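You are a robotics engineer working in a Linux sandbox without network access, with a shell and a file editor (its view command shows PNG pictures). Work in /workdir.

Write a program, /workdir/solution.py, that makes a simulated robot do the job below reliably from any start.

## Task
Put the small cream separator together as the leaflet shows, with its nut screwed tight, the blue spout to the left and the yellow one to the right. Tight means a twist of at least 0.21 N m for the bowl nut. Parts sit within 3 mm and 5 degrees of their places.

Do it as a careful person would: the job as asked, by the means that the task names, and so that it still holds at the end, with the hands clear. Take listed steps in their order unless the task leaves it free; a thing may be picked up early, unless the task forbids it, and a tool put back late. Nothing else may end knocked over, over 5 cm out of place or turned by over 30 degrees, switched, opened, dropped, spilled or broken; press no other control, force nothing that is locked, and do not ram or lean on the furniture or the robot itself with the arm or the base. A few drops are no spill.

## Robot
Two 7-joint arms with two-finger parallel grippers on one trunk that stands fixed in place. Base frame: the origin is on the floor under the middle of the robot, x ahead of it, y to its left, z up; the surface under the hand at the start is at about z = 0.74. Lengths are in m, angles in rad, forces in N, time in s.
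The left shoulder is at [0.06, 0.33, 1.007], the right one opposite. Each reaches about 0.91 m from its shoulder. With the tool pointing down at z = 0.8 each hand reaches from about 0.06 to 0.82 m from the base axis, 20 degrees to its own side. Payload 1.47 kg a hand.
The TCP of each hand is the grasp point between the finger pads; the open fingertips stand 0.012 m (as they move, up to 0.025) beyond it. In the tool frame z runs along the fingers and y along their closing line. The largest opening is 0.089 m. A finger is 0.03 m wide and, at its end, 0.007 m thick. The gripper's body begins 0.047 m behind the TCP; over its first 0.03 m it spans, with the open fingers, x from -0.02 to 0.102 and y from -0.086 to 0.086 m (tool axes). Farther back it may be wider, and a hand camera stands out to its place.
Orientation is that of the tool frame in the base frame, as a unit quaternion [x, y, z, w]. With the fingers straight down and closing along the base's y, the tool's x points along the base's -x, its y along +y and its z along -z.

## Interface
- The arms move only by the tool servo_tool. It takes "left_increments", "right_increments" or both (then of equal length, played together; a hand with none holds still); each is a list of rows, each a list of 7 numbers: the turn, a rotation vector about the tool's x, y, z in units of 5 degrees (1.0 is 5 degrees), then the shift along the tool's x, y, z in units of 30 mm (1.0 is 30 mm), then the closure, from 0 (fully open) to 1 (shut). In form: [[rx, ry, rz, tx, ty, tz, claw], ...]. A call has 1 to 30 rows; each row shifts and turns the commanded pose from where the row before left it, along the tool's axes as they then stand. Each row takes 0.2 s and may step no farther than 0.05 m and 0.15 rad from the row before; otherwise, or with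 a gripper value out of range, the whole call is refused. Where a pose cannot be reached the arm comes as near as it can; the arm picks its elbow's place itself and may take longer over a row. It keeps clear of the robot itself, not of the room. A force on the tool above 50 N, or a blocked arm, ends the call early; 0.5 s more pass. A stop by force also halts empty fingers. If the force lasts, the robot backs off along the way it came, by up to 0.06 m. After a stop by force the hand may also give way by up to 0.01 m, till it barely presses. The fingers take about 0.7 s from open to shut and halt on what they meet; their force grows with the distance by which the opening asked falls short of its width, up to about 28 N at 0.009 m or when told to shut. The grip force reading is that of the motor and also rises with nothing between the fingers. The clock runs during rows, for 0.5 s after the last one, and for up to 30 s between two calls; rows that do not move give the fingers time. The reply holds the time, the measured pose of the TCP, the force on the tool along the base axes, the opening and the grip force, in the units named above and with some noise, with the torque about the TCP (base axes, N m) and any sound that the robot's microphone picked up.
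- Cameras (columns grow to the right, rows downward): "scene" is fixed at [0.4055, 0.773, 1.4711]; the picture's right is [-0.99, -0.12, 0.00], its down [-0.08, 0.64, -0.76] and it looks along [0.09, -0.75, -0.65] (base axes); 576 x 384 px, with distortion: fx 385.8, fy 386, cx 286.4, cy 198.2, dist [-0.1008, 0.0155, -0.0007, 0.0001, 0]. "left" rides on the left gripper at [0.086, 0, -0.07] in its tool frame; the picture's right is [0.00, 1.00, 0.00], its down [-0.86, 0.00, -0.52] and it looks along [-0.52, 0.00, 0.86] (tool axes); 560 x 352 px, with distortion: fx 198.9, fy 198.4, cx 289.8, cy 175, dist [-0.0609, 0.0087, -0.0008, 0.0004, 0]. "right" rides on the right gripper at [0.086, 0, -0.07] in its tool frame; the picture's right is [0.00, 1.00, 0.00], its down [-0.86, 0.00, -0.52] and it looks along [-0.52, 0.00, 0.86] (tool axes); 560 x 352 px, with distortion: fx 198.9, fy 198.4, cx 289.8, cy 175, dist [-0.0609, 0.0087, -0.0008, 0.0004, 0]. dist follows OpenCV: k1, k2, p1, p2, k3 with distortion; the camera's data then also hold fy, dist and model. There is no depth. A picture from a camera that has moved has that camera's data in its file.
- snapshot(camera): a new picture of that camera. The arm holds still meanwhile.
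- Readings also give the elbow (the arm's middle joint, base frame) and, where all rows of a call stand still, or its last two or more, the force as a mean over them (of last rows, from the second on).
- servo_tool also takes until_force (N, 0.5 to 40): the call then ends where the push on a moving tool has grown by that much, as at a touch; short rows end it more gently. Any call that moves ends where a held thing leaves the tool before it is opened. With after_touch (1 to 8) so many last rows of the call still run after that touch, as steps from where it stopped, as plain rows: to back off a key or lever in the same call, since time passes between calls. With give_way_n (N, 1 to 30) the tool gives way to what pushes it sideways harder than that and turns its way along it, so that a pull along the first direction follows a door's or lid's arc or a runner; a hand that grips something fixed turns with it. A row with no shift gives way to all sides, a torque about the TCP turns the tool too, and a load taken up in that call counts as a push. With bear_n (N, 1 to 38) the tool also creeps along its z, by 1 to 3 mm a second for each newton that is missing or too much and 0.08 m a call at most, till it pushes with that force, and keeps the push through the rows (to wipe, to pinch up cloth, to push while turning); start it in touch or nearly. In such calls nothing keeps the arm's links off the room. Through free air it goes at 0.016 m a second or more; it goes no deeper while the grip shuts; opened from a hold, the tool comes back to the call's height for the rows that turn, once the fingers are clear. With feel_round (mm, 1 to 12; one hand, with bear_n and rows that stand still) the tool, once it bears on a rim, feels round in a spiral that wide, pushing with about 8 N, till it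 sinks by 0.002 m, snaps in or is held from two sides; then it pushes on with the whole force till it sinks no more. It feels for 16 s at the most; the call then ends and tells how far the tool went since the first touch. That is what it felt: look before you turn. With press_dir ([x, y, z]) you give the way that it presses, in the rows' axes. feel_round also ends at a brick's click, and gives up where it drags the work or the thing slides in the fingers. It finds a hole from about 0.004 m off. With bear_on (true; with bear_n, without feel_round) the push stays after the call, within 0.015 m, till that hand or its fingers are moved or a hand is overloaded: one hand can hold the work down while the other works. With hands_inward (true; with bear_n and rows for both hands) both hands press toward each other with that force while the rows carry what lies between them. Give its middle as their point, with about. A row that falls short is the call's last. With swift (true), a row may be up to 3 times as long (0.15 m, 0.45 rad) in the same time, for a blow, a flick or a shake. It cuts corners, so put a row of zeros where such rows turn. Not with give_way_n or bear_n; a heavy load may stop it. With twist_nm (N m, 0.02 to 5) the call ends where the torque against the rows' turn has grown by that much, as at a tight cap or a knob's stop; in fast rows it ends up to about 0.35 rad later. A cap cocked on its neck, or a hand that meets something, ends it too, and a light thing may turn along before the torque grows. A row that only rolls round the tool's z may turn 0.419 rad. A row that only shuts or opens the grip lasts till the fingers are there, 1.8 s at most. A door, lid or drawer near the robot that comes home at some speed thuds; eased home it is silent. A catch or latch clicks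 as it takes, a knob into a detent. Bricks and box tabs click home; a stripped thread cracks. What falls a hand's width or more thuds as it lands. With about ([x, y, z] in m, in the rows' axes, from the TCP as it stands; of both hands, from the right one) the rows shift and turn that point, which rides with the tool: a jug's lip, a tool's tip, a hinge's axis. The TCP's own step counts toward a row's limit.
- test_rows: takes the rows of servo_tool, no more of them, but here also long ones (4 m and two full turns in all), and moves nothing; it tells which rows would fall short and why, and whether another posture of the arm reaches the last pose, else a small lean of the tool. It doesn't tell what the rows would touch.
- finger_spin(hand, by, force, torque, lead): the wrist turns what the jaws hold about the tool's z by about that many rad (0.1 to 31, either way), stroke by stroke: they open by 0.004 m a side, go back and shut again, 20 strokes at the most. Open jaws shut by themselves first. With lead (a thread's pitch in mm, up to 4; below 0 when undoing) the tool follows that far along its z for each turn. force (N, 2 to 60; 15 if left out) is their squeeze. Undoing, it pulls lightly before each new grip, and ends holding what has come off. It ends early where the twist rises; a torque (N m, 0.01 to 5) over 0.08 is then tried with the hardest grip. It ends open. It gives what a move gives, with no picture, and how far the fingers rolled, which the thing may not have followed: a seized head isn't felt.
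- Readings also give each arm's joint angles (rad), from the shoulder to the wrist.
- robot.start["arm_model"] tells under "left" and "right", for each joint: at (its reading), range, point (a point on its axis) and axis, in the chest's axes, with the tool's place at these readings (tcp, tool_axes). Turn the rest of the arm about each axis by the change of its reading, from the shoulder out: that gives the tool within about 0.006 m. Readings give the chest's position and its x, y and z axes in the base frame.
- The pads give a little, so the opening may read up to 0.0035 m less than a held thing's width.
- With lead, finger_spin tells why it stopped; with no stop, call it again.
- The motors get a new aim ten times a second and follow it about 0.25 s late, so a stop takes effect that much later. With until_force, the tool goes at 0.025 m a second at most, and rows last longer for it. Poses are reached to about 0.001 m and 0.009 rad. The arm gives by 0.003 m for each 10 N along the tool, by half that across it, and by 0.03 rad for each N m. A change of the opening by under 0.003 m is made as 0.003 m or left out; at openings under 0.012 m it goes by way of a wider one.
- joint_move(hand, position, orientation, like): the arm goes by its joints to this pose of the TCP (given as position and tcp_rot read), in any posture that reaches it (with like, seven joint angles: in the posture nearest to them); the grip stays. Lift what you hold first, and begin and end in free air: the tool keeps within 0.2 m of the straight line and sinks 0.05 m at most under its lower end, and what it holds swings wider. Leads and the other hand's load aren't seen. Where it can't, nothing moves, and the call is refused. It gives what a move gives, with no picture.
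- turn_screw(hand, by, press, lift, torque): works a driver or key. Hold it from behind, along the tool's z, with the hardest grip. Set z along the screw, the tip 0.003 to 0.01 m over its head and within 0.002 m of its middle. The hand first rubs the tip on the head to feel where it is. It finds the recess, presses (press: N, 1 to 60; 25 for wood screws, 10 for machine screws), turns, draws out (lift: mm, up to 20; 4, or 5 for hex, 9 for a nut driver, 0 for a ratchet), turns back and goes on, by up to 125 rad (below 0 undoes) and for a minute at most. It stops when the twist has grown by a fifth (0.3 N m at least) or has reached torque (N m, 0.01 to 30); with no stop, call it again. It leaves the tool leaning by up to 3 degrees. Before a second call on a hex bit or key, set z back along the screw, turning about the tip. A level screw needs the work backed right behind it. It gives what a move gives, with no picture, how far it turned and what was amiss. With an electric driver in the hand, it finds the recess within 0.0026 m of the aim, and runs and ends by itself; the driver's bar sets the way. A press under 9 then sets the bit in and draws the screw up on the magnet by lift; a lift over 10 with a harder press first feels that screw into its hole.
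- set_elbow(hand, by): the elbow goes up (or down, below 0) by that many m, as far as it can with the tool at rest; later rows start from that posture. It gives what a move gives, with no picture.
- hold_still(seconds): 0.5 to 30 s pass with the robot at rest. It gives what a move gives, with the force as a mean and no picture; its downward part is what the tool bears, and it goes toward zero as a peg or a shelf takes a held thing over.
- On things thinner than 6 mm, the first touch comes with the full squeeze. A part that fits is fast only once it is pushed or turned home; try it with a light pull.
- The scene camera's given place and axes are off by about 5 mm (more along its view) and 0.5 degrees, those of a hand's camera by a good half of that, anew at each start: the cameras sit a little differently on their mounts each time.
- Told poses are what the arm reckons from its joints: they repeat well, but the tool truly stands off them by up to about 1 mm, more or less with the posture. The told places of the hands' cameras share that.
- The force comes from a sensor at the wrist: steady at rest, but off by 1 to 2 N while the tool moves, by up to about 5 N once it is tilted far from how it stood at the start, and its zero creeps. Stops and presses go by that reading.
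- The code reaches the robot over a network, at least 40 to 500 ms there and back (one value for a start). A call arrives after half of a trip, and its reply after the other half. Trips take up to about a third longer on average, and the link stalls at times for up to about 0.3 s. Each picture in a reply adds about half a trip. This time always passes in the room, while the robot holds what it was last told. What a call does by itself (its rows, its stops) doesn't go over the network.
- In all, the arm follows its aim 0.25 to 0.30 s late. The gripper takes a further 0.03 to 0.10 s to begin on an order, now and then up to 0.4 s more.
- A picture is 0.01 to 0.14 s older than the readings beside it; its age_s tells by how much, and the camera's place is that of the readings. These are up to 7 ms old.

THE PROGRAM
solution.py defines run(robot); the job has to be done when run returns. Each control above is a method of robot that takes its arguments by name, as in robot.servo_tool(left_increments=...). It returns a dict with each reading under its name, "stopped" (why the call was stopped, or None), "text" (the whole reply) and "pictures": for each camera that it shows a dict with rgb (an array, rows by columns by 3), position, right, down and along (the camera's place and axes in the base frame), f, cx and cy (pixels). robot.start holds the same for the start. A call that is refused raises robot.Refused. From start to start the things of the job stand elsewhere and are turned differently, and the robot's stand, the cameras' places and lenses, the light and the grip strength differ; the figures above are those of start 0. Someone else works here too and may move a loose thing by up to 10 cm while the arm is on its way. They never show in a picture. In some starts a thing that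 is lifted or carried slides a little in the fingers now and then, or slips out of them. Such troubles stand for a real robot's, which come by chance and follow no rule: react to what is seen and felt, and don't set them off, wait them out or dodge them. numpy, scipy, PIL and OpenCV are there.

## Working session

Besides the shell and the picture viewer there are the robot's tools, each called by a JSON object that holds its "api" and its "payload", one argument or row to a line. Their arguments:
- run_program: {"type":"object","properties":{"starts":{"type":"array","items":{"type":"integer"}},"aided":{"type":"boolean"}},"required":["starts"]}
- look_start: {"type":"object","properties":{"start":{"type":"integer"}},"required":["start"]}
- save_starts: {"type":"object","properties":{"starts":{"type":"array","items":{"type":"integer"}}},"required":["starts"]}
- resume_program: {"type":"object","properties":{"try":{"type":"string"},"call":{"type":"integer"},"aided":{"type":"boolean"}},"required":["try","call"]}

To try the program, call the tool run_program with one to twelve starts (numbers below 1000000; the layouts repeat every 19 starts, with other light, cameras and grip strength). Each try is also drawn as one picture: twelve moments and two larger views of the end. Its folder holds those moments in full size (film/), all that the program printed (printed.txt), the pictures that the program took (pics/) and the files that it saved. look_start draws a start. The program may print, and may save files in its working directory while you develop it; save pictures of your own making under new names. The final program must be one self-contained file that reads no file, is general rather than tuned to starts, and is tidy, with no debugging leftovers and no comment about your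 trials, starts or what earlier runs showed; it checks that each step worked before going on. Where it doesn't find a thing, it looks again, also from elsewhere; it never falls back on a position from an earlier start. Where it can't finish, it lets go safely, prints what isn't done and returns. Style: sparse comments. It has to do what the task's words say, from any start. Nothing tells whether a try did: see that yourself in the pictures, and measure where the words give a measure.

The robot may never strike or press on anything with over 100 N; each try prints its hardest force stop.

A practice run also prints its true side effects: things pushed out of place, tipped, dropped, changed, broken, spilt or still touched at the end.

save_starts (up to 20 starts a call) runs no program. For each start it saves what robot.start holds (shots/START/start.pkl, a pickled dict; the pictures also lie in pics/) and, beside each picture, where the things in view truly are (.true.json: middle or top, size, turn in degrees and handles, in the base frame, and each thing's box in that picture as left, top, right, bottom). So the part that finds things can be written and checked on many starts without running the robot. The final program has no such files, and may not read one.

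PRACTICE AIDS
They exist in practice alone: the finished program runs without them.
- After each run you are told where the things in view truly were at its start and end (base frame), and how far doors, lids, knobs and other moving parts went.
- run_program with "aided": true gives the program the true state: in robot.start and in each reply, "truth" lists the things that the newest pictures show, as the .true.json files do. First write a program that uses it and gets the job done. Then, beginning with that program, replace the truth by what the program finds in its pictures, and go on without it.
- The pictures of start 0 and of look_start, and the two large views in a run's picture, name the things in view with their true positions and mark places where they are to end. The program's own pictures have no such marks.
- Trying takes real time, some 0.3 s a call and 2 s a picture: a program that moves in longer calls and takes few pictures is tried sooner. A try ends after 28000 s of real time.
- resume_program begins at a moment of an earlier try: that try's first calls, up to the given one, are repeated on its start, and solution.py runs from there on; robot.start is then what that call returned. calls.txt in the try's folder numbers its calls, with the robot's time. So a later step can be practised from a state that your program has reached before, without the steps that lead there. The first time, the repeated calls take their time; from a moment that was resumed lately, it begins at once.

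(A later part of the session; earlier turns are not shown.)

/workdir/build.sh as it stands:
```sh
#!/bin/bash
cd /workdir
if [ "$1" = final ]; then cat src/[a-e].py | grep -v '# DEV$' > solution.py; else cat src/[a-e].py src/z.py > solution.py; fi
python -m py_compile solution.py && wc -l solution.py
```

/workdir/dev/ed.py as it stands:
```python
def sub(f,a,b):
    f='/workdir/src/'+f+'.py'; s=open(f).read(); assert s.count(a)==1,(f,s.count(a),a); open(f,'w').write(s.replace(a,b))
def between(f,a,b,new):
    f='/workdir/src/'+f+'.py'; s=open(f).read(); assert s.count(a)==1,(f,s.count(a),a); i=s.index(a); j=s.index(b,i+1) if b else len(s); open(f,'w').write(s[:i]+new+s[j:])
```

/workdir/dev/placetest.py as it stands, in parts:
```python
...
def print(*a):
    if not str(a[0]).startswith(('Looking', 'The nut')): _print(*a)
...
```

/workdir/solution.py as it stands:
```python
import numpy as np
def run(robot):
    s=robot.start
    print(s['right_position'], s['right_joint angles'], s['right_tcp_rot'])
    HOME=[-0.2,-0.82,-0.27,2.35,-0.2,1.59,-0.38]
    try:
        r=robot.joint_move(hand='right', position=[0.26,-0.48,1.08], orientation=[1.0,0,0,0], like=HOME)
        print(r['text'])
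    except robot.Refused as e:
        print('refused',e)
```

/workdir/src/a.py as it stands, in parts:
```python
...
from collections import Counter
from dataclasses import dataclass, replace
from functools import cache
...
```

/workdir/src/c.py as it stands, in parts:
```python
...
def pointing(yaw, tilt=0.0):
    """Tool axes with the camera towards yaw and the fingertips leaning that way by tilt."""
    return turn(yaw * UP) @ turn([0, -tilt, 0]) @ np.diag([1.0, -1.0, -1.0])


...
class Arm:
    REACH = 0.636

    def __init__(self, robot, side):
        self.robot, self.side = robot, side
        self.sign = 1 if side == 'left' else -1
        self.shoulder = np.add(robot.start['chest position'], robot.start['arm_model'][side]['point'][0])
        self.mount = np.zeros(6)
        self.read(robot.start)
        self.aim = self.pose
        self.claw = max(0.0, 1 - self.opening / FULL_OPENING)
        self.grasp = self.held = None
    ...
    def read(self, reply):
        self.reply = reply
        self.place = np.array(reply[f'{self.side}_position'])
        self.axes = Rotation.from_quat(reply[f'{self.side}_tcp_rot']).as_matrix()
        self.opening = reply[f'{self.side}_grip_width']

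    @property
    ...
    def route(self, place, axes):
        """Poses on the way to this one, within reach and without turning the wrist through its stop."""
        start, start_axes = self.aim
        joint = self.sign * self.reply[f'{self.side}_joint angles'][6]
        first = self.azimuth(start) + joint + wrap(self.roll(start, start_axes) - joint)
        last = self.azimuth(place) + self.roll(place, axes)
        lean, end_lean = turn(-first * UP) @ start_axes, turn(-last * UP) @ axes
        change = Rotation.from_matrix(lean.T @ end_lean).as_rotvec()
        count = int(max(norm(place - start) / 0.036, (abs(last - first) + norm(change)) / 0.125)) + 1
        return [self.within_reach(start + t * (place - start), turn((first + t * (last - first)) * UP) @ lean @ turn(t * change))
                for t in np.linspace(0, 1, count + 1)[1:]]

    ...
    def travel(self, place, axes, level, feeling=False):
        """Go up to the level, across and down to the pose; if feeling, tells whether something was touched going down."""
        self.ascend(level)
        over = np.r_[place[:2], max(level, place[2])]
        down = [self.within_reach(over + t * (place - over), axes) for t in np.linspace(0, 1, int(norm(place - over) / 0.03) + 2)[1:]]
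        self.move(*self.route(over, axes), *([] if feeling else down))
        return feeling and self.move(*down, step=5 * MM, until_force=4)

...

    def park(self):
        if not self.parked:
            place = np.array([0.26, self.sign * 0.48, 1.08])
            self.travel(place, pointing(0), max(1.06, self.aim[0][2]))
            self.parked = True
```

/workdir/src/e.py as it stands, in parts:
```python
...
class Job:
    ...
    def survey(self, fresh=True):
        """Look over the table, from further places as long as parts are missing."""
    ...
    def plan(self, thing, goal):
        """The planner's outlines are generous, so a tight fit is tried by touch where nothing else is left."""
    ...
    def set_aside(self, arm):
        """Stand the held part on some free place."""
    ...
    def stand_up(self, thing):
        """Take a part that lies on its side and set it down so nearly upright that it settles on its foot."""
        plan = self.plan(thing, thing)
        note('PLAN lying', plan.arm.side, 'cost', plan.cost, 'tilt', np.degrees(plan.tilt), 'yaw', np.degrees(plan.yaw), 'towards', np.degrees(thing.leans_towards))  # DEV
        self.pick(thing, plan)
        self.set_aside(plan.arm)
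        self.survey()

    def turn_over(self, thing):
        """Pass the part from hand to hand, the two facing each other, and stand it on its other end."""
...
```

```bash
cd /workdir; cat > dev/e9.py <<'EOF'
from ed import *
between('c', "    def park(self):", None, '''    def park(self):
        if self.parked:
            return
        place = np.array([0.26, self.sign * 0.48, 1.08])
        try:
            self.travel(place, pointing(0), max(1.06, self.aim[0][2]))
        finally:
            # A steep slant can flip the wrist into a posture that has little range.
            if self.joints[5] < -0.5 and self.place[2] > 1.04:
                with suppress(self.robot.Refused):
                    self.read(self.robot.joint_move(hand=self.side, position=place.tolist(), orientation=[1, 0, 0, 0], like=self.POSTURE))
                self.aim = self.pose
        self.parked = True
''')
sub('c', "    REACH = 0.636\n", "    REACH = 0.636\n    POSTURE = [-0.2, -0.8, -0.3, 2.35, -0.2, 1.6, -0.4]\n")
sub('c', "        self.opening = reply[f'{self.side}_grip_width']\n", "        self.opening, self.joints = reply[f'{self.side}_grip_width'], reply[f'{self.side}_joint angles']\n")
sub('c', "self.sign * self.reply[f'{self.side}_joint angles'][6]", "self.sign * self.joints[6]")
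sub('a', "from dataclasses import", "from contextlib import suppress\nfrom dataclasses import")
sub('e', """        self.set_aside(plan.arm)
        self.survey()
""", """        self.set_aside(plan.arm)
        plan.arm.park()
        self.survey()
""")
EOF
cd dev && python e9.py && cd .. && python dev/mkresume.py 033_start75 7
```

```text
1573 solution.py
```

{"api": "resume_program", "payload": {
  "try": "033_start75",
  "call": 235
}}

```text
start 75: the program ran to its end; ended at 1257 s after 313 calls; force stops 0; side effects: none; picture: runs/037_start75/film.png
truly, at the start (base frame, m): disc carrier middle [0.473, 0.157, 0.763], turned 178.0 degrees; cone disc middle [0.615, 0.344, 0.776], turned -101.0 degrees; cone disc middle [0.599, 0.261, 0.776], turned -101.0 degrees; cone disc middle [0.583, 0.177, 0.776], turned -101.0 degrees; cone disc middle [0.698, 0.328, 0.776], turned -101.0 degrees; cone disc middle [0.682, 0.245, 0.776], turned -101.0 degrees; necked disc middle [0.666, 0.161, 0.783], turned -101.0 degrees; bowl hood middle [0.461, 0.298, 0.771], turned -64.0 degrees; milk spout middle [0.571, -0.196, 0.754], turned -75.0 degrees; cream spout middle [0.411, -0.196, 0.754], turned 2.0 degrees; float chamber middle [0.422, -0.345, 0.763], turned 4.0 degrees; milk float middle [0.427, -0.022, 0.753], turned 68.0 degrees; milk tank middle [0.732, -0.321, 0.772], turned 7.0 degrees; bowl nut middle [0.41, 0.216, 0.746], turned -3.0 degrees; small separator crank middle [0.615, 0.0, 0.771], turned to 0.0 degrees (shut 0.0, open 360.0)
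truly, at the end (base frame, m): bowl hood middle [0.53, 0.0, 0.863], turned 111.0 degrees; milk spout middle [0.53, 0.026, 0.87], turned 90.0 degrees; cream spout middle [0.529, -0.026, 0.892], turned -90.0 degrees; float chamber middle [0.529, 0.0, 0.923], turned 24.0 degrees; milk tank middle [0.53, -0.001, 0.968], turned 10.0 degrees; bowl nut middle [0.53, 0.0, 0.9], turned -20.0 degrees
truly, parts that move: small separator crank turns from 0 (shut) to 360 (open) degrees: 0 at the start, 0 to 0 on the way, 0 at the end
The nut is tight: it held 0.38 N m.
Looking again because the yellow spout slipped out of the fingers.
troubles ['155 the yellow spout slipped out of the fingers']
```

View /workdir/runs/037_start75/film.png

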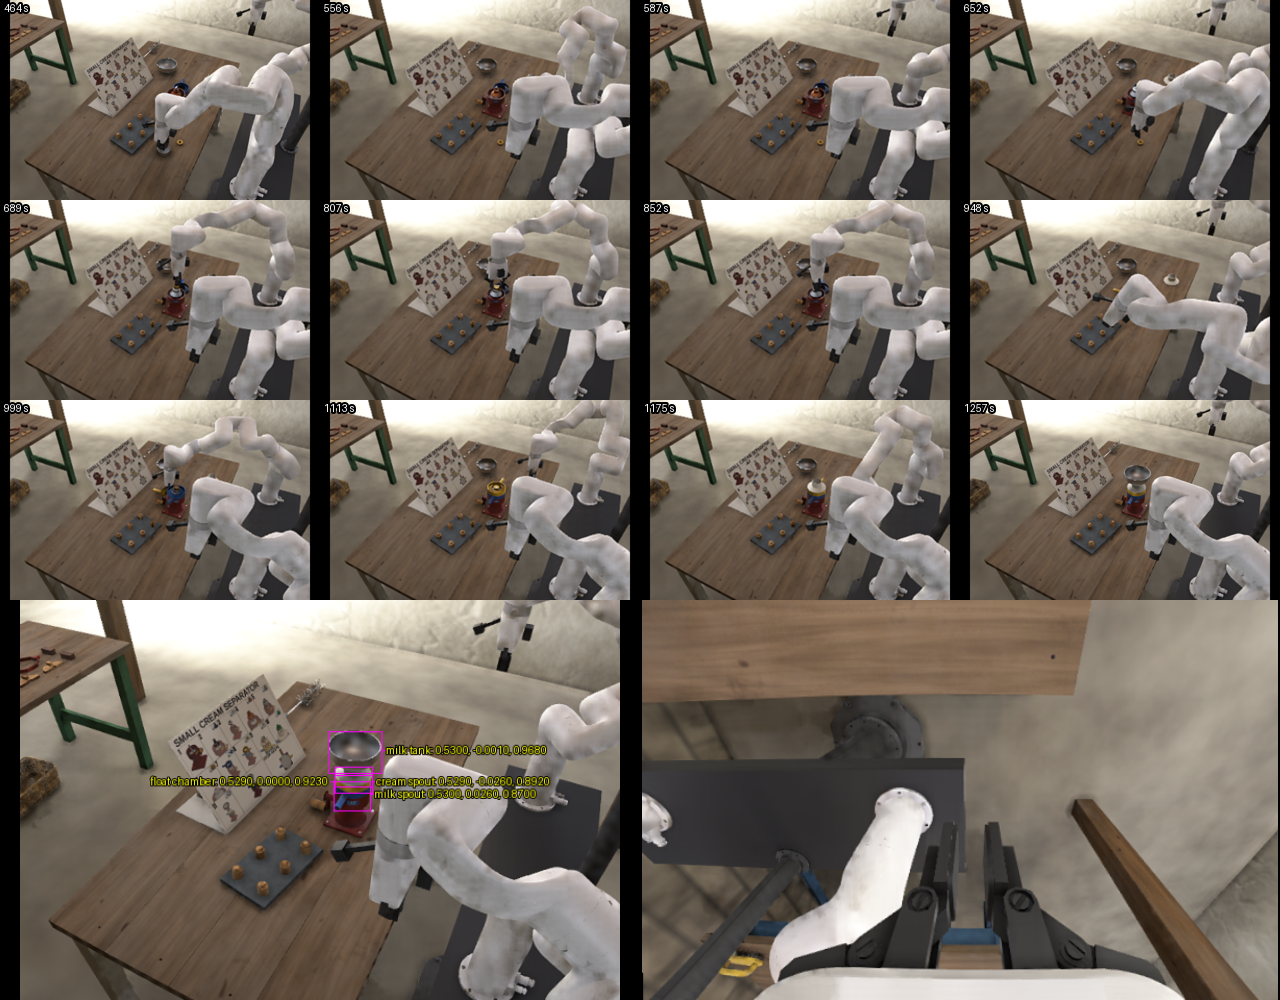

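```bash
cd /workdir; cat src/b.py
```

```text
# ---------------------------------------------------------------- seeing

CLEARLY, FAINTLY = 0.3, 0.12


def tones(rgb):
    log = np.log(np.maximum(rgb, 0) / WOOD.astype(np.float32) + 0.03)
    return np.stack([log[..., 0] - log[..., 1], log[..., 2] - log[..., 1], log.mean(-1)], -1)


def likeness(tone, colour, spread):
    return np.exp(-0.5 * (((tone - colour) / spread) ** 2).sum(-1) / 1.5).astype(np.float32)


def edge_field(image):
    """Per pixel, the doubled angle of the colour gradient, as a vector whose length saturates at 1."""
    gx, gy = cv2.Sobel(image, cv2.CV_32F, 1, 0) / 8, cv2.Sobel(image, cv2.CV_32F, 0, 1) / 8
    xx, yy, xy = (gx * gx).sum(-1), (gy * gy).sum(-1), (gx * gy).sum(-1)
    return np.dstack([xx - yy, 2 * xy]) / (xx + yy + 60)[..., None]


def circles(rings, count):
    """Points on the (radius, height) circles, and the tangents there."""
    angle = np.linspace(0, 2 * np.pi, count, endpoint=False)
    points = rings[:, :1, None] * heading(angle) + rings[:, 1:, None] * UP
    return points.reshape(-1, 3), np.tile(heading(angle + np.pi / 2), (len(rings), 1))


def peaks(score, least, count):
    found = np.argwhere((score == cv2.dilate(score, np.ones((15, 15)))) & (score > least))
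    return found[np.argsort(-score[tuple(found.T)])[:count]]


class View:
    """One picture of a hand camera, with the tool's pose when it was taken."""

    def __init__(self, picture, place, axes, opening, mount):
        self.lens, self.tool, self.opening = picture, (place, axes), opening
        self.image = cv2.GaussianBlur(picture['rgb'].astype(np.float32), (0, 0), 0.6)
        self.size = np.array(self.image.shape[1::-1])
        self.set_mount(mount)
        self.balance()
        self.tone, self.field = tones(self.image), edge_field(self.image)

    def set_mount(self, mount):
        place, axes = self.tool
        self.place = place + axes @ (CAMERA_PLACE + CAMERA_AXES @ mount[:3])
        self.axes = axes @ CAMERA_AXES @ turn(mount[3:])

    def balance(self):
        """Scale the colours so that the table's wood looks the same in every picture."""
        points = np.mgrid[0.4:0.76:0.012, -0.5:0.55:0.012, TABLE:1].reshape(3, -1).T
        points = points[self.visible(points, [])]
        if len(points) > 50:
            rgb = self.sample(self.project(points))
            wooden = likeness(tones(rgb), 0, np.array([0.08, 0.1, 0.5])) > 0.4
            if wooden.sum() > 50:
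                self.image *= (WOOD / np.median(rgb[wooden], 0)).astype(np.float32)

    def project(self, points):
        seen = (points - self.place) @ self.axes
        depth = np.maximum(seen[..., 2], 0.01)
        x, y = np.clip(seen[..., 0] / depth, -2, 2), np.clip(seen[..., 1] / depth, -2, 2)
        k1, k2, p1, p2, k3 = self.lens['dist']
        r2 = x * x + y * y
        scale = 1 + r2 * (k1 + r2 * (k2 + r2 * k3))
        return np.stack([self.lens['f'] * (x * scale + 2 * p1 * x * y + p2 * (r2 + 2 * x * x)) + self.lens['cx'],
                         self.lens['fy'] * (y * scale + p1 * (r2 + 2 * y * y) + 2 * p2 * x * y) + self.lens['cy']], -1)

    def sample(self, pixels, image=None, smooth=cv2.INTER_LINEAR):
        image, count = self.image if image is None else image, pixels.size // 2
        grid = np.zeros((count // 1024 + 1, 1024, 2), np.float32)
        grid.reshape(-1, 2)[:count] = pixels.reshape(-1, 2)
        values = cv2.remap(image, grid, None, smooth, borderMode=cv2.BORDER_REPLICATE)
        return values.reshape(-1, image.shape[2])[:count].reshape(pixels.shape[:-1] + image.shape[2:])

    def visible(self, points, things, margin=MM):
        """Which points are in the picture and hidden neither by the hand nor by the things."""
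        pixels = self.project(points)
        seen = ((pixels > 3) & (pixels < self.size - 4)).all(-1)
        place, axes = self.tool
        eye = (self.place - place) @ axes
        rate = 1 / ((points - place) @ axes - eye + 1e-12)
        for low, high in hand_boxes(self.opening):
            a, b = (low - margin - eye) * rate, (high + margin - eye) * rate
            enter, leave = np.minimum(a, b).max(-1), np.maximum(a, b).min(-1)
            seen &= (enter > leave) | (enter > 1) | (leave < 0)
        for thing in things:
            seen[seen] = ~thing.hides(points[seen], self.place)
        return seen

    def contour(self, thing, others, count=48):
        """The thing's circles, and its flanks if it is lying, as far as they are in sight, in its own frame."""
        points, tangents = circles(thing.side_to(self.place).edges, count)
        if thing.lying:
            points, tangents = map(np.concatenate, zip((points, tangents), thing.limbs(self.place)))
        seen = self.visible(thing.points(points), [thing, *others])
        return points[seen], tangents[seen]

    def across(self, thing, points, tangents):
        """Pixels of the thing's points, and the unit normals of its contour there."""
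        pixels = self.project(thing.points(points))
        step = self.project(thing.points(points + 1e-4 * tangents)) - pixels
        return pixels, step[:, ::-1] * [1, -1] / (norm(step)[:, None] + 1e-12)

    def edge_match(self, thing, others, changes=np.zeros((1, 6))):
        """For each small change of the thing's pose, how well each point of its contour lies on an edge."""
        points, tangents = self.contour(thing, others)
        nx, ny = self.across(thing, points, tangents)[1].T
        moved = thing.foot + changes[:, None, :3] + points @ (turn(changes[:, 3:]) @ thing.axes).transpose(0, 2, 1)
        return (self.sample(self.project(moved), self.field) * np.c_[nx * nx - ny * ny, 2 * nx * ny]).sum(-1)

    def colour_match(self, shape, points):
        return likeness(self.sample(self.project(points), self.tone), shape.colour, shape.spread)

    def nearest_edges(self, pixels, normal, reach, rising):
        """The edge that lies nearest along each normal, and whether there is one; if asked, only dark to bright."""
        offsets = np.arange(-reach - 1, reach + 1.01, 0.5)
        line = pixels[:, None] + offsets[:, None] * normal[:, None]
        profile = sum(self.sample(line + k * normal[:, None, ::-1] * [1, -1], smooth=cv2.INTER_CUBIC) for k in (-1, 0, 1))
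        change = (profile[:, 2:] - profile[:, :-2]) / 3
        slope = norm(np.maximum(change, 0) if rising else change)
        before, here, after = slope[:, :-2], slope[:, 1:-1], slope[:, 2:]
        merit = (here >= before) * (here > after) * (here > 4) * np.sqrt(here) * np.exp(-(offsets[2:-2] / reach) ** 2)
        best = np.arange(len(pixels)), merit.argmax(1)
        fraction = 0.25 * (before - after)[best] / ((before - 2 * here + after)[best] - 1e-9)
        return pixels + (offsets[2:-2][best[1]] + np.clip(fraction, -0.5, 0.5))[:, None] * normal, merit[best] > 0

    def spot(self, thing, half, count):
        """The likeliest places of a standing part near where it is thought to be, by sliding its circles over level planes."""
        shape, step, up = thing.side_to(self.place), 1.5 * MM, thing.axes[:, 2]
        size = int((half + shape.radius) / step)
        grid = np.dstack([*np.mgrid[-size:size + 1, -size:size + 1][::-1] * step, np.zeros((2 * size + 1,) * 2)])
        grid += thing.foot
        span = int(shape.radius / step) + 2
        dy, dx = np.mgrid[-span:span + 1, -span:span + 1]
        double, distance = 2 * np.arctan2(dy, dx), np.hypot(dx, dy)

        def slide(plane, radius, weight=1):
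            ring = np.exp(-(distance - radius / step) ** 2)
            return cv2.filter2D(plane, -1, (ring * weight / ring.sum()).astype(np.float32))

        edges, colour = 0, 0
        for radius, z in shape.rings:
            field = edge_field(self.sample(self.project(grid + z * up)))
            edges += slide(field[..., 0], radius, np.cos(double)) + slide(field[..., 1], radius, np.sin(double))
        for radius, z in shape.face:
            colour += slide(self.colour_match(shape, grid + z * up), radius)
        score = edges / len(shape.rings) * (0.25 + colour / len(shape.face))
        return [replace(thing, foot=grid[i, j]) for i, j in peaks(score, 0.08, count)]


def rate(thing, views, others=()):
    """How well the pictures show the thing there: near 0 for nothing, towards 1 for a clear sight."""
    edges, colours = [], []
    for view in views:
        face = thing.points(circles(thing.side_to(view.place).face, 24)[0])
        edges.append(view.edge_match(thing, others)[0])
        colours.append(view.colour_match(thing.shape, face[view.visible(face, [thing, *others])]))
    edges, colours = np.concatenate(edges), np.concatenate(colours)
    return edges.sum() / (len(edges) + 12) * (0.6 if thing.lying else 0.2 + 0.8 * colours.sum() / (len(colours) + 6))


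def fit(things, freedom, views, others=(), mount=None, reaches=(3, 2, 1.5)):
    """Move the things till their circles lie on the pictures' edges.

    freedom holds, for each thing, the directions (six numbers: shift and turn) in which it may move, each as long
    as is plausible. A given mount of the camera is corrected along with them, in place.
    """
    freedom = [np.reshape(f, (-1, 6)) for f in freedom] + [np.diag([4 * MM] * 3 + [0.007] * 3)[:0 if mount is None else 6]]
    splits = np.cumsum([len(f) for f in freedom])

    def posed(values):
        *changes, correction = [v @ f for v, f in zip(np.split(values, splits), freedom)]
        if mount is not None:
            mount[:] = correction
            for view in views:
                view.set_mount(mount)
        return [thing.moved(change) for thing, change in zip(things, changes)]

    def misfit(values):
        now = posed(values)
        return np.concatenate([values] + [((view.project(now[k].points(points)) - target) * normal).sum(1) / 0.5
                                          for view, k, points, target, normal in pairs])

    values = np.r_[np.zeros(splits[-2]), [] if mount is None else mount / freedom[-1].diagonal()]
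    for reach in reaches:
        now, pairs = posed(values), []
        for view in views:
            for k, thing in enumerate(now):
                points, tangents = view.contour(thing, [*now[:k], *now[k + 1:], *others])
                if len(points):
                    pixels, normal = view.across(thing, points, tangents)
                    target, found = view.nearest_edges(pixels, normal, reach, thing.side_to(view.place).bright_rim)
                    pairs.append((view, k, points[found], target[found], normal[found]))
        values = least_squares(misfit, values, loss='cauchy', f_scale=max(0.7, reach / 3), max_nfev=12).x
    return posed(values)


def shifts(x, y, z):
    return np.diag([x, y, z, 0, 0, 0])[:3] * MM


def lattice(*axes):
    """All sums of one multiple of each direction, given as (direction, multiples)."""
    directions, multiples = zip(*axes)
    return np.stack(np.meshgrid(*multiples), -1).reshape(-1, len(axes)) @ np.array(directions)


def track(thing, changes, freedom, views, others=()):
    """The thing's pose in the pictures and its rating, by fitting from the few changes that suit it best."""
    penalty = 5 * norm(changes[:, :3]) + 0.3 * norm(changes[:, 3:])
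    matches = np.hstack([view.edge_match(thing, others, changes) for view in views])
    best = np.argsort(matches.sum(1) / (matches.shape[1] + 1) - penalty)[-4:]
    found = [fit([thing.moved(change)], [freedom], views, others)[0] for change in changes[best]]
    ratings = np.array([rate(seen, views, others) for seen in found])
    k = np.argmax(ratings - 0.7 * penalty[best])
    return found[k], ratings[k]


def aim_tube(spout, views, others, span=np.pi):
    """The spout turned so that its x lies along the tube, or None where no tube is in sight."""
    angles = np.arange(-span, span, 0.005)
    along = heading(angles) @ spout.axes.T
    axis = spout.points(15 * MM * UP) + np.linspace(56, 96, 9)[:, None, None] * MM * along
    coloured = edges = seen = 0
    for view in views:
        visible = view.visible(axis, [spout, *others], margin=6 * MM)
        side = np.cross(along, axis - view.place)
        side *= TUBE_RADIUS / norm(side)[..., None]
        for k in -1, 1:
            pixels = view.project(axis + k * side)
            dx, dy = np.moveaxis(view.project(axis + k * side + 1e-4 * along) - pixels, -1, 0)
            edge = (view.sample(pixels, view.field) * np.dstack([dy * dy - dx * dx, -2 * dx * dy])).sum(-1) / (dx * dx + dy * dy + 1e-12)
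            edges += (visible * edge).sum(0)
            tone = view.sample(view.project(axis + 0.5 * k * side), view.tone)
            painted = likeness(tone, spout.shape.colour, spout.shape.spread) > np.maximum(0.2, likeness(tone, *COLOURS['wood']))
            coloured += (visible * painted).sum(0)
        seen += 2 * visible.sum(0)
    score = np.maximum(edges, 0) * coloured / (seen + 4) ** 2
    best = np.argmax(score)
    if score[best] < 0.25:
        return None
    weights = np.maximum(score - 0.6 * score[best], 0) * (abs(wrap(angles - angles[best])) < 0.1)
    x, y, _ = weights @ heading(angles)
    return replace(spout, axes=spout.axes @ turn(np.arctan2(y, x) * UP))


def overlaps(thing, others, share=0.8):
    return any(norm(thing.foot[:2] - other.foot[:2]) < share * (thing.shape.radius + other.shape.radius) for other in others)


def candidates(name, views, others, centre=None, half=0.33, inverted=False):
    """Sightings of a standing part as (rating, thing), around centre or else under each camera."""
    found = []
    for view, height in product(views, (PEG_SEAT, 0) if 'disc' in name else (0,)):
        guess = standing(name, *(view.place if centre is None else centre)[:2], height, inverted=inverted)
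        for thing in view.spot(guess, half, 7 if name == 'disc' else 3):
            if not overlaps(thing, others) and all(norm(thing.foot - known.foot) > 4 * MM for known in found):
                found.append(thing)
    found = [fit([thing], [shifts(4, 4, 0)], views, others)[0] for thing in found if rate(thing, views, others) > 0.08]
    return sorted(((rate(thing, views, others), thing) for thing in found), key=lambda pair: -pair[0])


def settle(poses, moves, views, others):
    """Sightings, as (thing, rating), from rough poses given as (thing, weight): each makes its best move, the best few are fitted."""
    x, y, z = np.eye(6)[:3]
    near, tilts, found = np.arange(-3, 4, 1.5) * MM, np.linspace(-0.1, 0.1, 5), []
    poses = [(thing.moved(moves[sum(view.edge_match(thing, others, moves).sum(1) for view in views).argmax()]), weight)
             for thing, weight in poses]
    for thing, weight in sorted(poses, key=lambda pair: -pair[1] * rate(pair[0], views, others))[:4]:
        roll, pitch = (np.r_[0, 0, 0, axis] for axis in thing.axes.T[:2])
        changes = lattice((x, near), (y, near), (z, near), (roll, tilts), (pitch, tilts))
        thing, rating = track(thing, changes, [*shifts(3, 3, 3), 0.05 * roll, 0.05 * pitch], views, others)
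        found.append((thing, weight * rating))
    return found


def propped(name, views, others):
    """Sightings, as (thing, rating), of a part that may have come to rest on or against something."""
    x, y, z, roll, pitch, _ = np.eye(6)
    wide, tilts, middle = np.arange(-18, 19, 3) * MM, np.linspace(-0.8, 0.8, 9), SHAPES[name].height / 2 * UP
    guesses = [thing for view in views for thing in view.spot(standing(name, *view.place[:2], 0.012), 0.33, 3)
               if thing.foot[0] > NEAREST and not overlaps(thing, others, 0.5)]
    chosen = []
    for guess in sorted(guesses, key=lambda thing: -rate(thing, views, others)):
        if len(chosen) < 5 and all(norm(guess.foot - other.foot) > 0.015 for other in chosen):
            chosen.append(guess)
    poses = [(guess.moved(np.r_[middle - turn(lean[3:]) @ middle, lean[3:]]), 1)
             for guess, lean in product(chosen, lattice((roll, tilts), (pitch, tilts))) if norm(lean) < 0.85]
    return settle(poses, lattice((x, wide), (y, wide), (z, wide[2:-2])), views, others)


def stencil(thing, eye, middle, step, span):
    """Weights on a level grid round middle: above zero where the eye sees the thing, below in a band outside it."""
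    rays = thing.points(circles(thing.shape.outline, 24)[0]) - eye
    cells = ((eye + rays * (middle[2] - eye[2]) / rays[:, 2:] - middle)[:, 1::-1] / step + span).round().astype(np.int32)
    inside = np.zeros((2 * span + 1,) * 2, np.float32)
    for pair in pairwise(cells.reshape(-1, 24, 2)):
        cv2.fillConvexPoly(inside, cv2.convexHull(np.vstack(pair)), 1)
    band = cv2.dilate(inside, np.ones((7, 7))) - inside
    return inside / inside.sum() - band / band.sum()


def fallen(name, views, others, is_free):
    """Sightings, as (thing, rating), of a part that may lie on its side, from patches of its colour and shape."""
    shape, step, reach = SHAPES[name], 2 * MM, 12
    span = int(2.5 * shape.radius / step)
    grid = np.stack(np.broadcast_arrays(*np.ogrid[NEAREST:0.92:step, -0.66:0.66:step], TABLE + 0.8 * shape.radius), -1)
    maps, count, poses = [], 0.5, []
    for view in views:
        seen, tone = view.visible(grid, others), view.sample(view.project(grid), view.tone)
        own, wood = likeness(tone, shape.colour, shape.spread), likeness(tone, *COLOURS['wood'])
        maps.append(seen * (own - wood) / (own + wood + 0.02))
        count += seen
    near, around = (cv2.GaussianBlur(np.maximum(sum(maps) / count, 0), (0, 0), share * shape.radius / step) for share in (0.4, 1.2))
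    for i, j in [cell for cell in peaks(near - around, 0.02, 30) if is_free(grid[tuple(cell)])][:12]:
        size = 2 * (span + reach) + 1
        patches = [np.pad(plane, span + reach)[i:i + size, j:j + size] for plane in maps]
        for lean, swing in product(np.radians(SIDE_LEANS[name]), np.radians(np.arange(0, 360, 10))):
            thing = standing(name, 0, 0).rested(*grid[i, j, :2], lean, swing)
            match = sum(cv2.matchTemplate(patch, stencil(thing, view.place, grid[i, j], step, span), cv2.TM_CCORR)
                        for view, patch in zip(views, patches)) / max(count[i, j], 2.5)
            shift = (np.array(np.unravel_index(match.argmax(), match.shape)) - reach) * step
            if match.max() > 0.4:
                poses.append((thing.moved(np.r_[shift, 0, 0, 0, 0]), np.sqrt(2 * match.max())))
    moves = lattice(*zip(shifts(2, 2, 3.5), [np.arange(-4, 5), np.arange(-4, 5), np.arange(5)]))
    return settle(sorted(poses, key=lambda pair: -pair[1])[:120], moves, views, others)


def calibrate(separator, views, mount):
    """Correct the camera's mount so that all views agree on the separator, and return where that stands."""
    rows, places = [], []
    for view in views:
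        for thing in view.spot(separator, 0.04, 1):
            thing = fit([thing], [shifts(5, 5, 5)], [view], reaches=(5, 3, 2))[0]
            if rate(thing, [view]) > 0.25 and norm((thing.foot - view.place)[:2]) < 0.2:
                rows.append(np.c_[np.eye(3)[:, :2], -view.axes])
                places.append(thing.foot - TABLE * UP)
    if len(rows) < 3:
        return None
    x, y, *shift = np.linalg.lstsq(np.vstack(rows), np.concatenate(places), rcond=None)[0]
    mount[:3] += shift
    return fit([standing('separator', x, y)], [shifts(9, 9, 0)], views, mount=mount, reaches=(5, 3, 2, 1.5, 1.5))[0]
```

```bash
cd /workdir; cp -r src src_bak6; python dev/mkresume.py 031_start14 8; sed -n '455,470p' runs/031_start14/calls.txt
```

```text
1573 solution.py
455 1010.6 s servo_tool
456 1011.6 s servo_tool
457 1013.9 s servo_tool
458 1015.3 s servo_tool
459 1017.2 s servo_tool
460 1023.9 s servo_tool
461 1025.7 s servo_tool
462 1026.8 s servo_tool
463 1028.2 s servo_tool
464 1029.6 s servo_tool
465 1033.0 s servo_tool
466 1034.1 s hold_still
467 1034.2 s snapshot
468 1036.7 s servo_tool
469 1037.8 s hold_still
470 1037.8 s snapshot
```

{"api": "resume_program", "payload": {
  "try": "031_start14",
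  "call": 463
}}

```text
start 14: the program ran to its end; ended at 1618 s after 240 calls; force stops 2, the hardest at 50 N; side effects: none; picture: runs/038_start14/film.png
truly, at the start (base frame, m): disc carrier middle [0.366, 0.419, 0.763], turned -81.0 degrees; cone disc middle [0.467, 0.397, 0.776], turned -66.0 degrees; cone disc middle [0.502, 0.32, 0.776], turned -66.0 degrees; cone disc middle [0.537, 0.242, 0.776], turned -66.0 degrees; cone disc middle [0.544, 0.432, 0.776], turned -66.0 degrees; cone disc middle [0.579, 0.355, 0.776], turned -66.0 degrees; necked disc middle [0.614, 0.277, 0.783], turned -66.0 degrees; bowl hood middle [0.6, 0.556, 0.771], turned -119.0 degrees; milk spout middle [0.495, -0.054, 0.754], turned 79.0 degrees; cream spout middle [0.328, -0.094, 0.754], turned -70.0 degrees; float chamber middle [0.386, -0.302, 0.763], turned -79.0 degrees; milk float middle [0.376, 0.165, 0.753], turned -169.0 degrees; milk tank middle [0.644, -0.246, 0.772], turned -63.0 degrees; bowl nut middle [0.292, 0.166, 0.746], turned 8.0 degrees; small separator crank middle [0.565, 0.1, 0.771], turned to 0.0 degrees (shut 0.0, open 360.0); drying board middle [0.54, 0.337, 0.764], turned -66.0 degrees
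truly, at the end (base frame, m): cone disc middle [0.481, 0.1, 0.86], turned -85.0 degrees; necked disc middle [0.621, 0.418, 0.758], turned 66.0 degrees; bowl hood middle [0.565, 0.286, 0.796], turned -156.0 degrees; milk spout middle [0.48, 0.126, 0.87], turned 90.0 degrees; cream spout middle [0.48, 0.074, 0.892], turned -90.0 degrees; float chamber middle [0.481, 0.1, 0.923], turned -49.0 degrees; milk float middle [0.482, 0.102, 0.931], turned -167.0 degrees; milk tank middle [0.481, 0.1, 0.968], turned -43.0 degrees; bowl nut middle [0.48, 0.1, 0.9], turned -27.0 degrees
truly, parts that move: small separator crank turns from 0 (shut) to 360 (open) degrees: 0 at the start, 0 to 0 on the way, 0 at the end
Looking again because the fingers missed the nut.
The nut is tight: it held 0.32 N m.
troubles ['55 the fingers missed the nut']
```

```bash
cd /workdir; grep -v -E 'sight|truth-est' runs/038_start14/notes.txt | cut -c1-220 | head -60
```

```text
15 propped nut 0 ((0.395 [426.2 -106.2 755.4] 92.0) (0.271 [467.0 399.1 764.4] 16.5))
15 PLAN lying left cost 1.5 tilt -12.0 yaw -146.6 towards -146.6
19 confirm nut ([0.4 -0.1 0.8] [-0.9 -1.4 0.0] 36.7 0.309)
21 down [1.2 0.2 -0.6]
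22 closed 0.029 0.030 d [1.0 0.3 -0.9] F (-0.500 0.100 -0.400)
23 rest [377.9 11.8 752.2] 25.0 -46.6 tool [56.4 -59.6 -57.2]
45 PLAN nut left cost 0.007 tilt 0.000 yaw -40.0 aside 0.000 [0.5 0.1 0.9] clock 1134.9
51 confirm nut ([0.3814 0.0104 0.7400] [-1.1 0.1 0.0] 0.000 0.560)
53 down [1.3 0.4 -0.3]
54 closed 0.000 0.030 d [1.4 0.3 -0.2] F (0.300 0.400 -0.400)
55 TROUBLE the fingers missed the nut (None None)
70 STOCK 6 of 6 ()
70 PLAN nut right cost 0.009 tilt 0.000 yaw 60.0 aside 0.000 [0.5 0.1 0.9] clock 1199.9
73 confirm nut ([0.2893 0.0471 0.7400] [-0.3 -0.3 0.0] 0.000 0.648)
75 down [0.8 -0.4 -0.9]
76 closed 0.030 0.030 d [0.4 -0.3 -0.8] F (0.600 0.000 0.000)
81 inspect [0.4 0.0 26.9] change [0.5 0.0 -1.0] rot [0.0 0.0 0.0] 0.650
83 seat nut 0 offset [0.1 0.1 0.0] touched True gap [0.3 0.5 1.0] F (1.0 0.300 0.300)
90 after nut [0.2 0.0 0.1] lean 0.553 turn 0 0.631
102 spin None 14.0 6 159.7 [0.2 -0.2 -1.2]
105 spin None 14.0 6 156.4 [-0.1 -0.4 0.1]
107 spin the twist at the wrist rose to the torque asked for 8.0 5 154.5 [-0.2 -0.2 0.3]
118 twist 0.320
124 after nut [-0.1 -0.0 -9.0] lean 2.0 turn 0 0.523
124 PLAN blue spout right cost 1.5 tilt 0.000 yaw 40.0 aside 0.046 [0.5 0.1 0.9] clock 1248.4
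130 confirm blue spout ([0.4906 -0.0794 0.7400] [0.1 -0.3 0.0] 78.9 0.554)
132 down [0.2 0.2 -0.6]
133 closed 0.005 0.005 d [0.3 0.3 -0.6] F (0.700 -0.100 0.700)
138 inspect [1.0 46.2 44.8] change [1.4 -0.1 0.1] rot [0.3 -0.0 -1.6] 0.503
141 seat blue spout 0 offset [-0.0 0.2 0.0] touched True gap [0.6 0.1 0.0] F (0.700 -0.200 1.1)
148 after blue spout [0.6 -0.3 -0.5] lean 0.441 turn 0 0.648
148 bearing 89.9
148 PLAN yellow spout right cost 0.403 tilt 0.000 yaw 110.0 aside 0.000 [0.5 0.1 0.9] clock 1474.7
152 confirm yellow spout ([0.3193 -0.0698 0.7400] [-0.4 -0.4 0.0] -70.0 0.651)
154 down [0.7 0.3 -0.2]
155 closed 0.016 0.016 d [0.7 0.3 -0.3] F (0.400 -0.500 0.400)
160 inspect [68.4 0.2 30.3] change [0.5 0.2 -0.7] rot [0.4 0.4 -0.0] 0.596
163 seat yellow spout 0 offset [0.0 0.0 0.0] touched True gap [0.2 0.3 0.1] F (0.600 -0.700 1.5)
170 after yellow spout [0.4 0.5 0.1] lean 0.959 turn 0 0.661
170 bearing -90.5
170 PLAN chamber right cost 0.065 tilt 0.000 yaw 0.000 aside 0.000 [0.5 0.1 0.9] clock 1508.4
174 confirm chamber ([0.3854 -0.3019 0.7400] [-0.0 -0.2 0.0] 0.000 0.579)
176 down [0.8 -0.1 -0.4]
177 closed 0.051 0.052 d [0.8 -0.1 -0.4] F (0.200 -0.500 0.900)
182 inspect [-0.5 0.0 47.4] change [0.1 0.0 0.4] rot [0.0 1.8 0.0] 0.587
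187 seat chamber 0 offset [0.0 0.0 0.0] touched True gap [0.5 -0.1 1.0] F (0.400 -0.100 1.3)
194 after chamber [0.8 0.3 -0.7] lean 0.147 turn 0 0.701
194 PLAN float right cost 0.200 tilt 0.000 yaw 60.0 aside 0.000 [0.5 0.1 0.9] clock 1544.0
200 confirm float ([0.3753 0.1650 0.7400] [-0.1 -0.3 0.0] 0.000 0.529)
202 down [-0.3 0.6 0.1]
203 closed 0.013 0.013 d [-0.3 0.6 0.3] F (0.600 -0.100 0.900)
208 inspect [-0.3 -0.2 44.1] change [0.0 -0.2 0.9] rot [0.0 2.9 -0.0] 0.191
211 seat float 0 offset [0.0 0.0 0.0] touched False gap [-0.5 0.3 10.4] F (0.900 -0.300 0.600)
218 after float [1.6 2.4 -0.4] lean 0.295 turn 0 0.433
218 PLAN tank right cost 0.092 tilt 0.000 yaw -10.0 aside -0.062 [0.5 0.1 0.9] clock 1582.2
221 confirm tank ([0.6444 -0.2458 0.7400] [-0.2 -0.4 0.0] 0.000 0.653)
223 down [0.5 0.2 -0.7]
224 closed 0.004 0.006 d [0.6 0.1 -0.7] F (0.300 -0.900 0.500)
229 inspect [0.3 -62.4 72.9] change [0.9 0.1 1.1] rot [-0.8 0.2 -0.0] 0.550
231 seat tank 0 offset [0.0 0.0 0.0] touched True gap [0.8 -0.5 -0.3] F (0.600 -0.300 -0.800)
```

View /workdir/runs/038_start14/film.png

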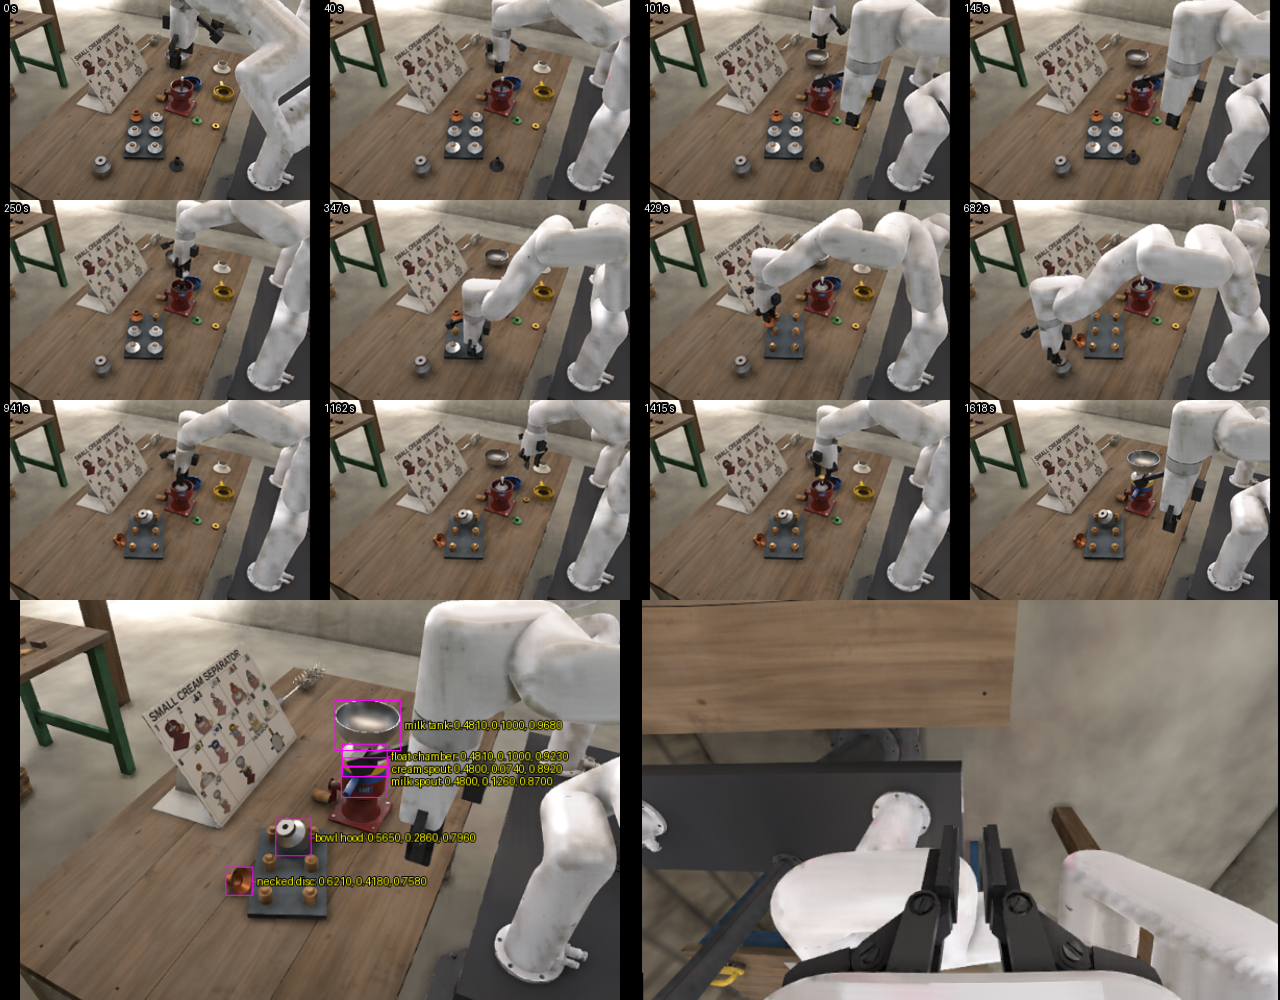

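```bash
cd /workdir; grep -c STOPPED runs/038_start14/notes.txt; grep STOPPED runs/031_start14/notes.txt | cut -c1-150; python dev/mkresume.py 032_start11 9; grep -v -E 'sight|truth-est' runs/032_start11/notes.txt | awk '$1>425 && $1<470' | cut -c1-200
```

```text
0
94 STOPPED stopped in row 1 (left hand): it sank and bears again, or is held from two sides; the commanded pose is now the measured one
339 STOPPED stopped in row 2 (left hand): the force on the tool passed its limit at 50 N (the readings are from after the stop); the commanded pose is
340 STOPPED stopped in row 3 (left hand): the force on the tool passed its limit at 50 N (the readings are from after the stop); the commanded pose is
341 STOPPED stopped in row 3 (left hand): the held thing left the tool; the commanded pose is now the measured one
1573 solution.py
440 STOCK 5 of 5 ()
440 PLAN blue spout right cost 2.8 tilt 15.0 yaw -60.0 aside -0.046 [0.6 0.0 0.9] clock 1091.2
446 confirm blue spout ([0.6901 -0.0967 0.7400] [-0.2 -1.3 0.0] -11.8 0.627)
448 down [0.2 0.5 -0.1]
449 closed 0.005 0.005 d [-0.1 0.5 -0.9] F (-1.0 -0.800 0.400)
451 STOPPED stopped in row 4 (right hand): the held thing left the tool; the commanded pose is now the measured one
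451 TROUBLE the blue spout slipped out of the fingers (None stopped in row 4 (right hand): the held thing left the tool; the commanded pose is now the measured one)
466 propped blue spout 0 0.109 ([507.0 -264.7 748.5] 48.3)
```

{"api": "resume_program", "payload": {
  "try": "032_start11",
  "call": 451
}}

```text
start 11: the program ran to its end; ended at 1486 s after 166 calls; force stops 0; side effects: none; picture: runs/039_start11/film.png
truly, at the start (base frame, m): disc carrier middle [0.548, -0.096, 0.763], turned 121.0 degrees; cone disc middle [0.675, 0.427, 0.776], turned -108.0 degrees; cone disc middle [0.649, 0.346, 0.776], turned -108.0 degrees; cone disc middle [0.622, 0.266, 0.776], turned -108.0 degrees; cone disc middle [0.756, 0.401, 0.776], turned -108.0 degrees; cone disc middle [0.729, 0.32, 0.776], turned -108.0 degrees; necked disc middle [0.703, 0.239, 0.783], turned -108.0 degrees; bowl hood middle [0.51, 0.141, 0.771], turned 152.0 degrees; milk spout middle [0.713, -0.106, 0.754], turned -8.0 degrees; cream spout middle [0.49, 0.013, 0.754], turned 3.0 degrees; float chamber middle [0.62, -0.269, 0.763], turned 87.0 degrees; milk float middle [0.496, 0.234, 0.753], turned 92.0 degrees; milk tank middle [0.795, -0.338, 0.772], turned 63.0 degrees; bowl nut middle [0.508, 0.382, 0.746], turned 98.0 degrees
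truly, at the end (base frame, m): milk spout middle [0.631, 0.076, 0.87], turned 90.0 degrees; cream spout middle [0.63, 0.025, 0.892], turned -91.0 degrees; float chamber middle [0.631, 0.051, 0.923], turned 117.0 degrees; milk float middle [0.631, 0.049, 0.931], turned 90.0 degrees; milk tank middle [0.631, 0.051, 0.968], turned 103.0 degrees
truly, parts that move: small separator crank turns from 0 (shut) to 360 (open) degrees: 0 at the start, 0 to 0 on the way, 0 at the end
troubles []
```

```bash
cd /workdir; ./build.sh final; grep -n -E 'note\(|DEV|keep\(|global|TRUTH|truth|pickle|open\(|traceback' solution.py; python -m pyflakes solution.py 2>&1 | head; awk 'length>140' solution.py | wc -l; awk '{ if (length>m) m=length } END {print m}' solution.py; grep -n '^\s*#' solution.py; python - <<'EOF'
import ast,re
s=open('/workdir/solution.py').read(); t=ast.parse(s)
names=[n.name for n in ast.walk(t) if isinstance(n,(ast.FunctionDef,ast.ClassDef))]
names+=[x.id for n in t.body if isinstance(n,ast.Assign) for tg in n.targets for x in ast.walk(tg) if isinstance(x,ast.Name)]
for n in names:
    if len(re.findall(r'\b'+n+r'\b',s))<2: print('unused',n)
for n in t.body:
    if isinstance(n,(ast.Import,ast.ImportFrom)):
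        for a in n.names:
            k=a.asname or a.name
            if len(re.findall(r'\b'+k+r'\b',s))<2: print('unused import',k)
EOF
cp solution.py dev/final_040.py
```

```text
1504 solution.py
python3.13: No module named pyflakes
1
141
58:# Mean and spread of log(R/G), log(B/G) and log brightness, all taken against the table's wood.
100:# The angles from the vertical, in degrees, at which a part that has fallen on its side comes to rest.
232:# ---------------------------------------------------------------- seeing
578:# ---------------------------------------------------------------- moving
669:        # The robot's own aim creeps away from the sum of the rows.
766:            # A steep slant can flip the wrist into a posture that has little range.
773:# ---------------------------------------------------------------- planning
978:# ---------------------------------------------------------------- the job
1056:    # ---- finding things
1235:    # ---- handling things
1380:                # The fingertips stand out below a disc, so it is let go as soon as they would meet the one beneath.
1384:                # There is no room to open the fingers inside the chamber's neck.
```

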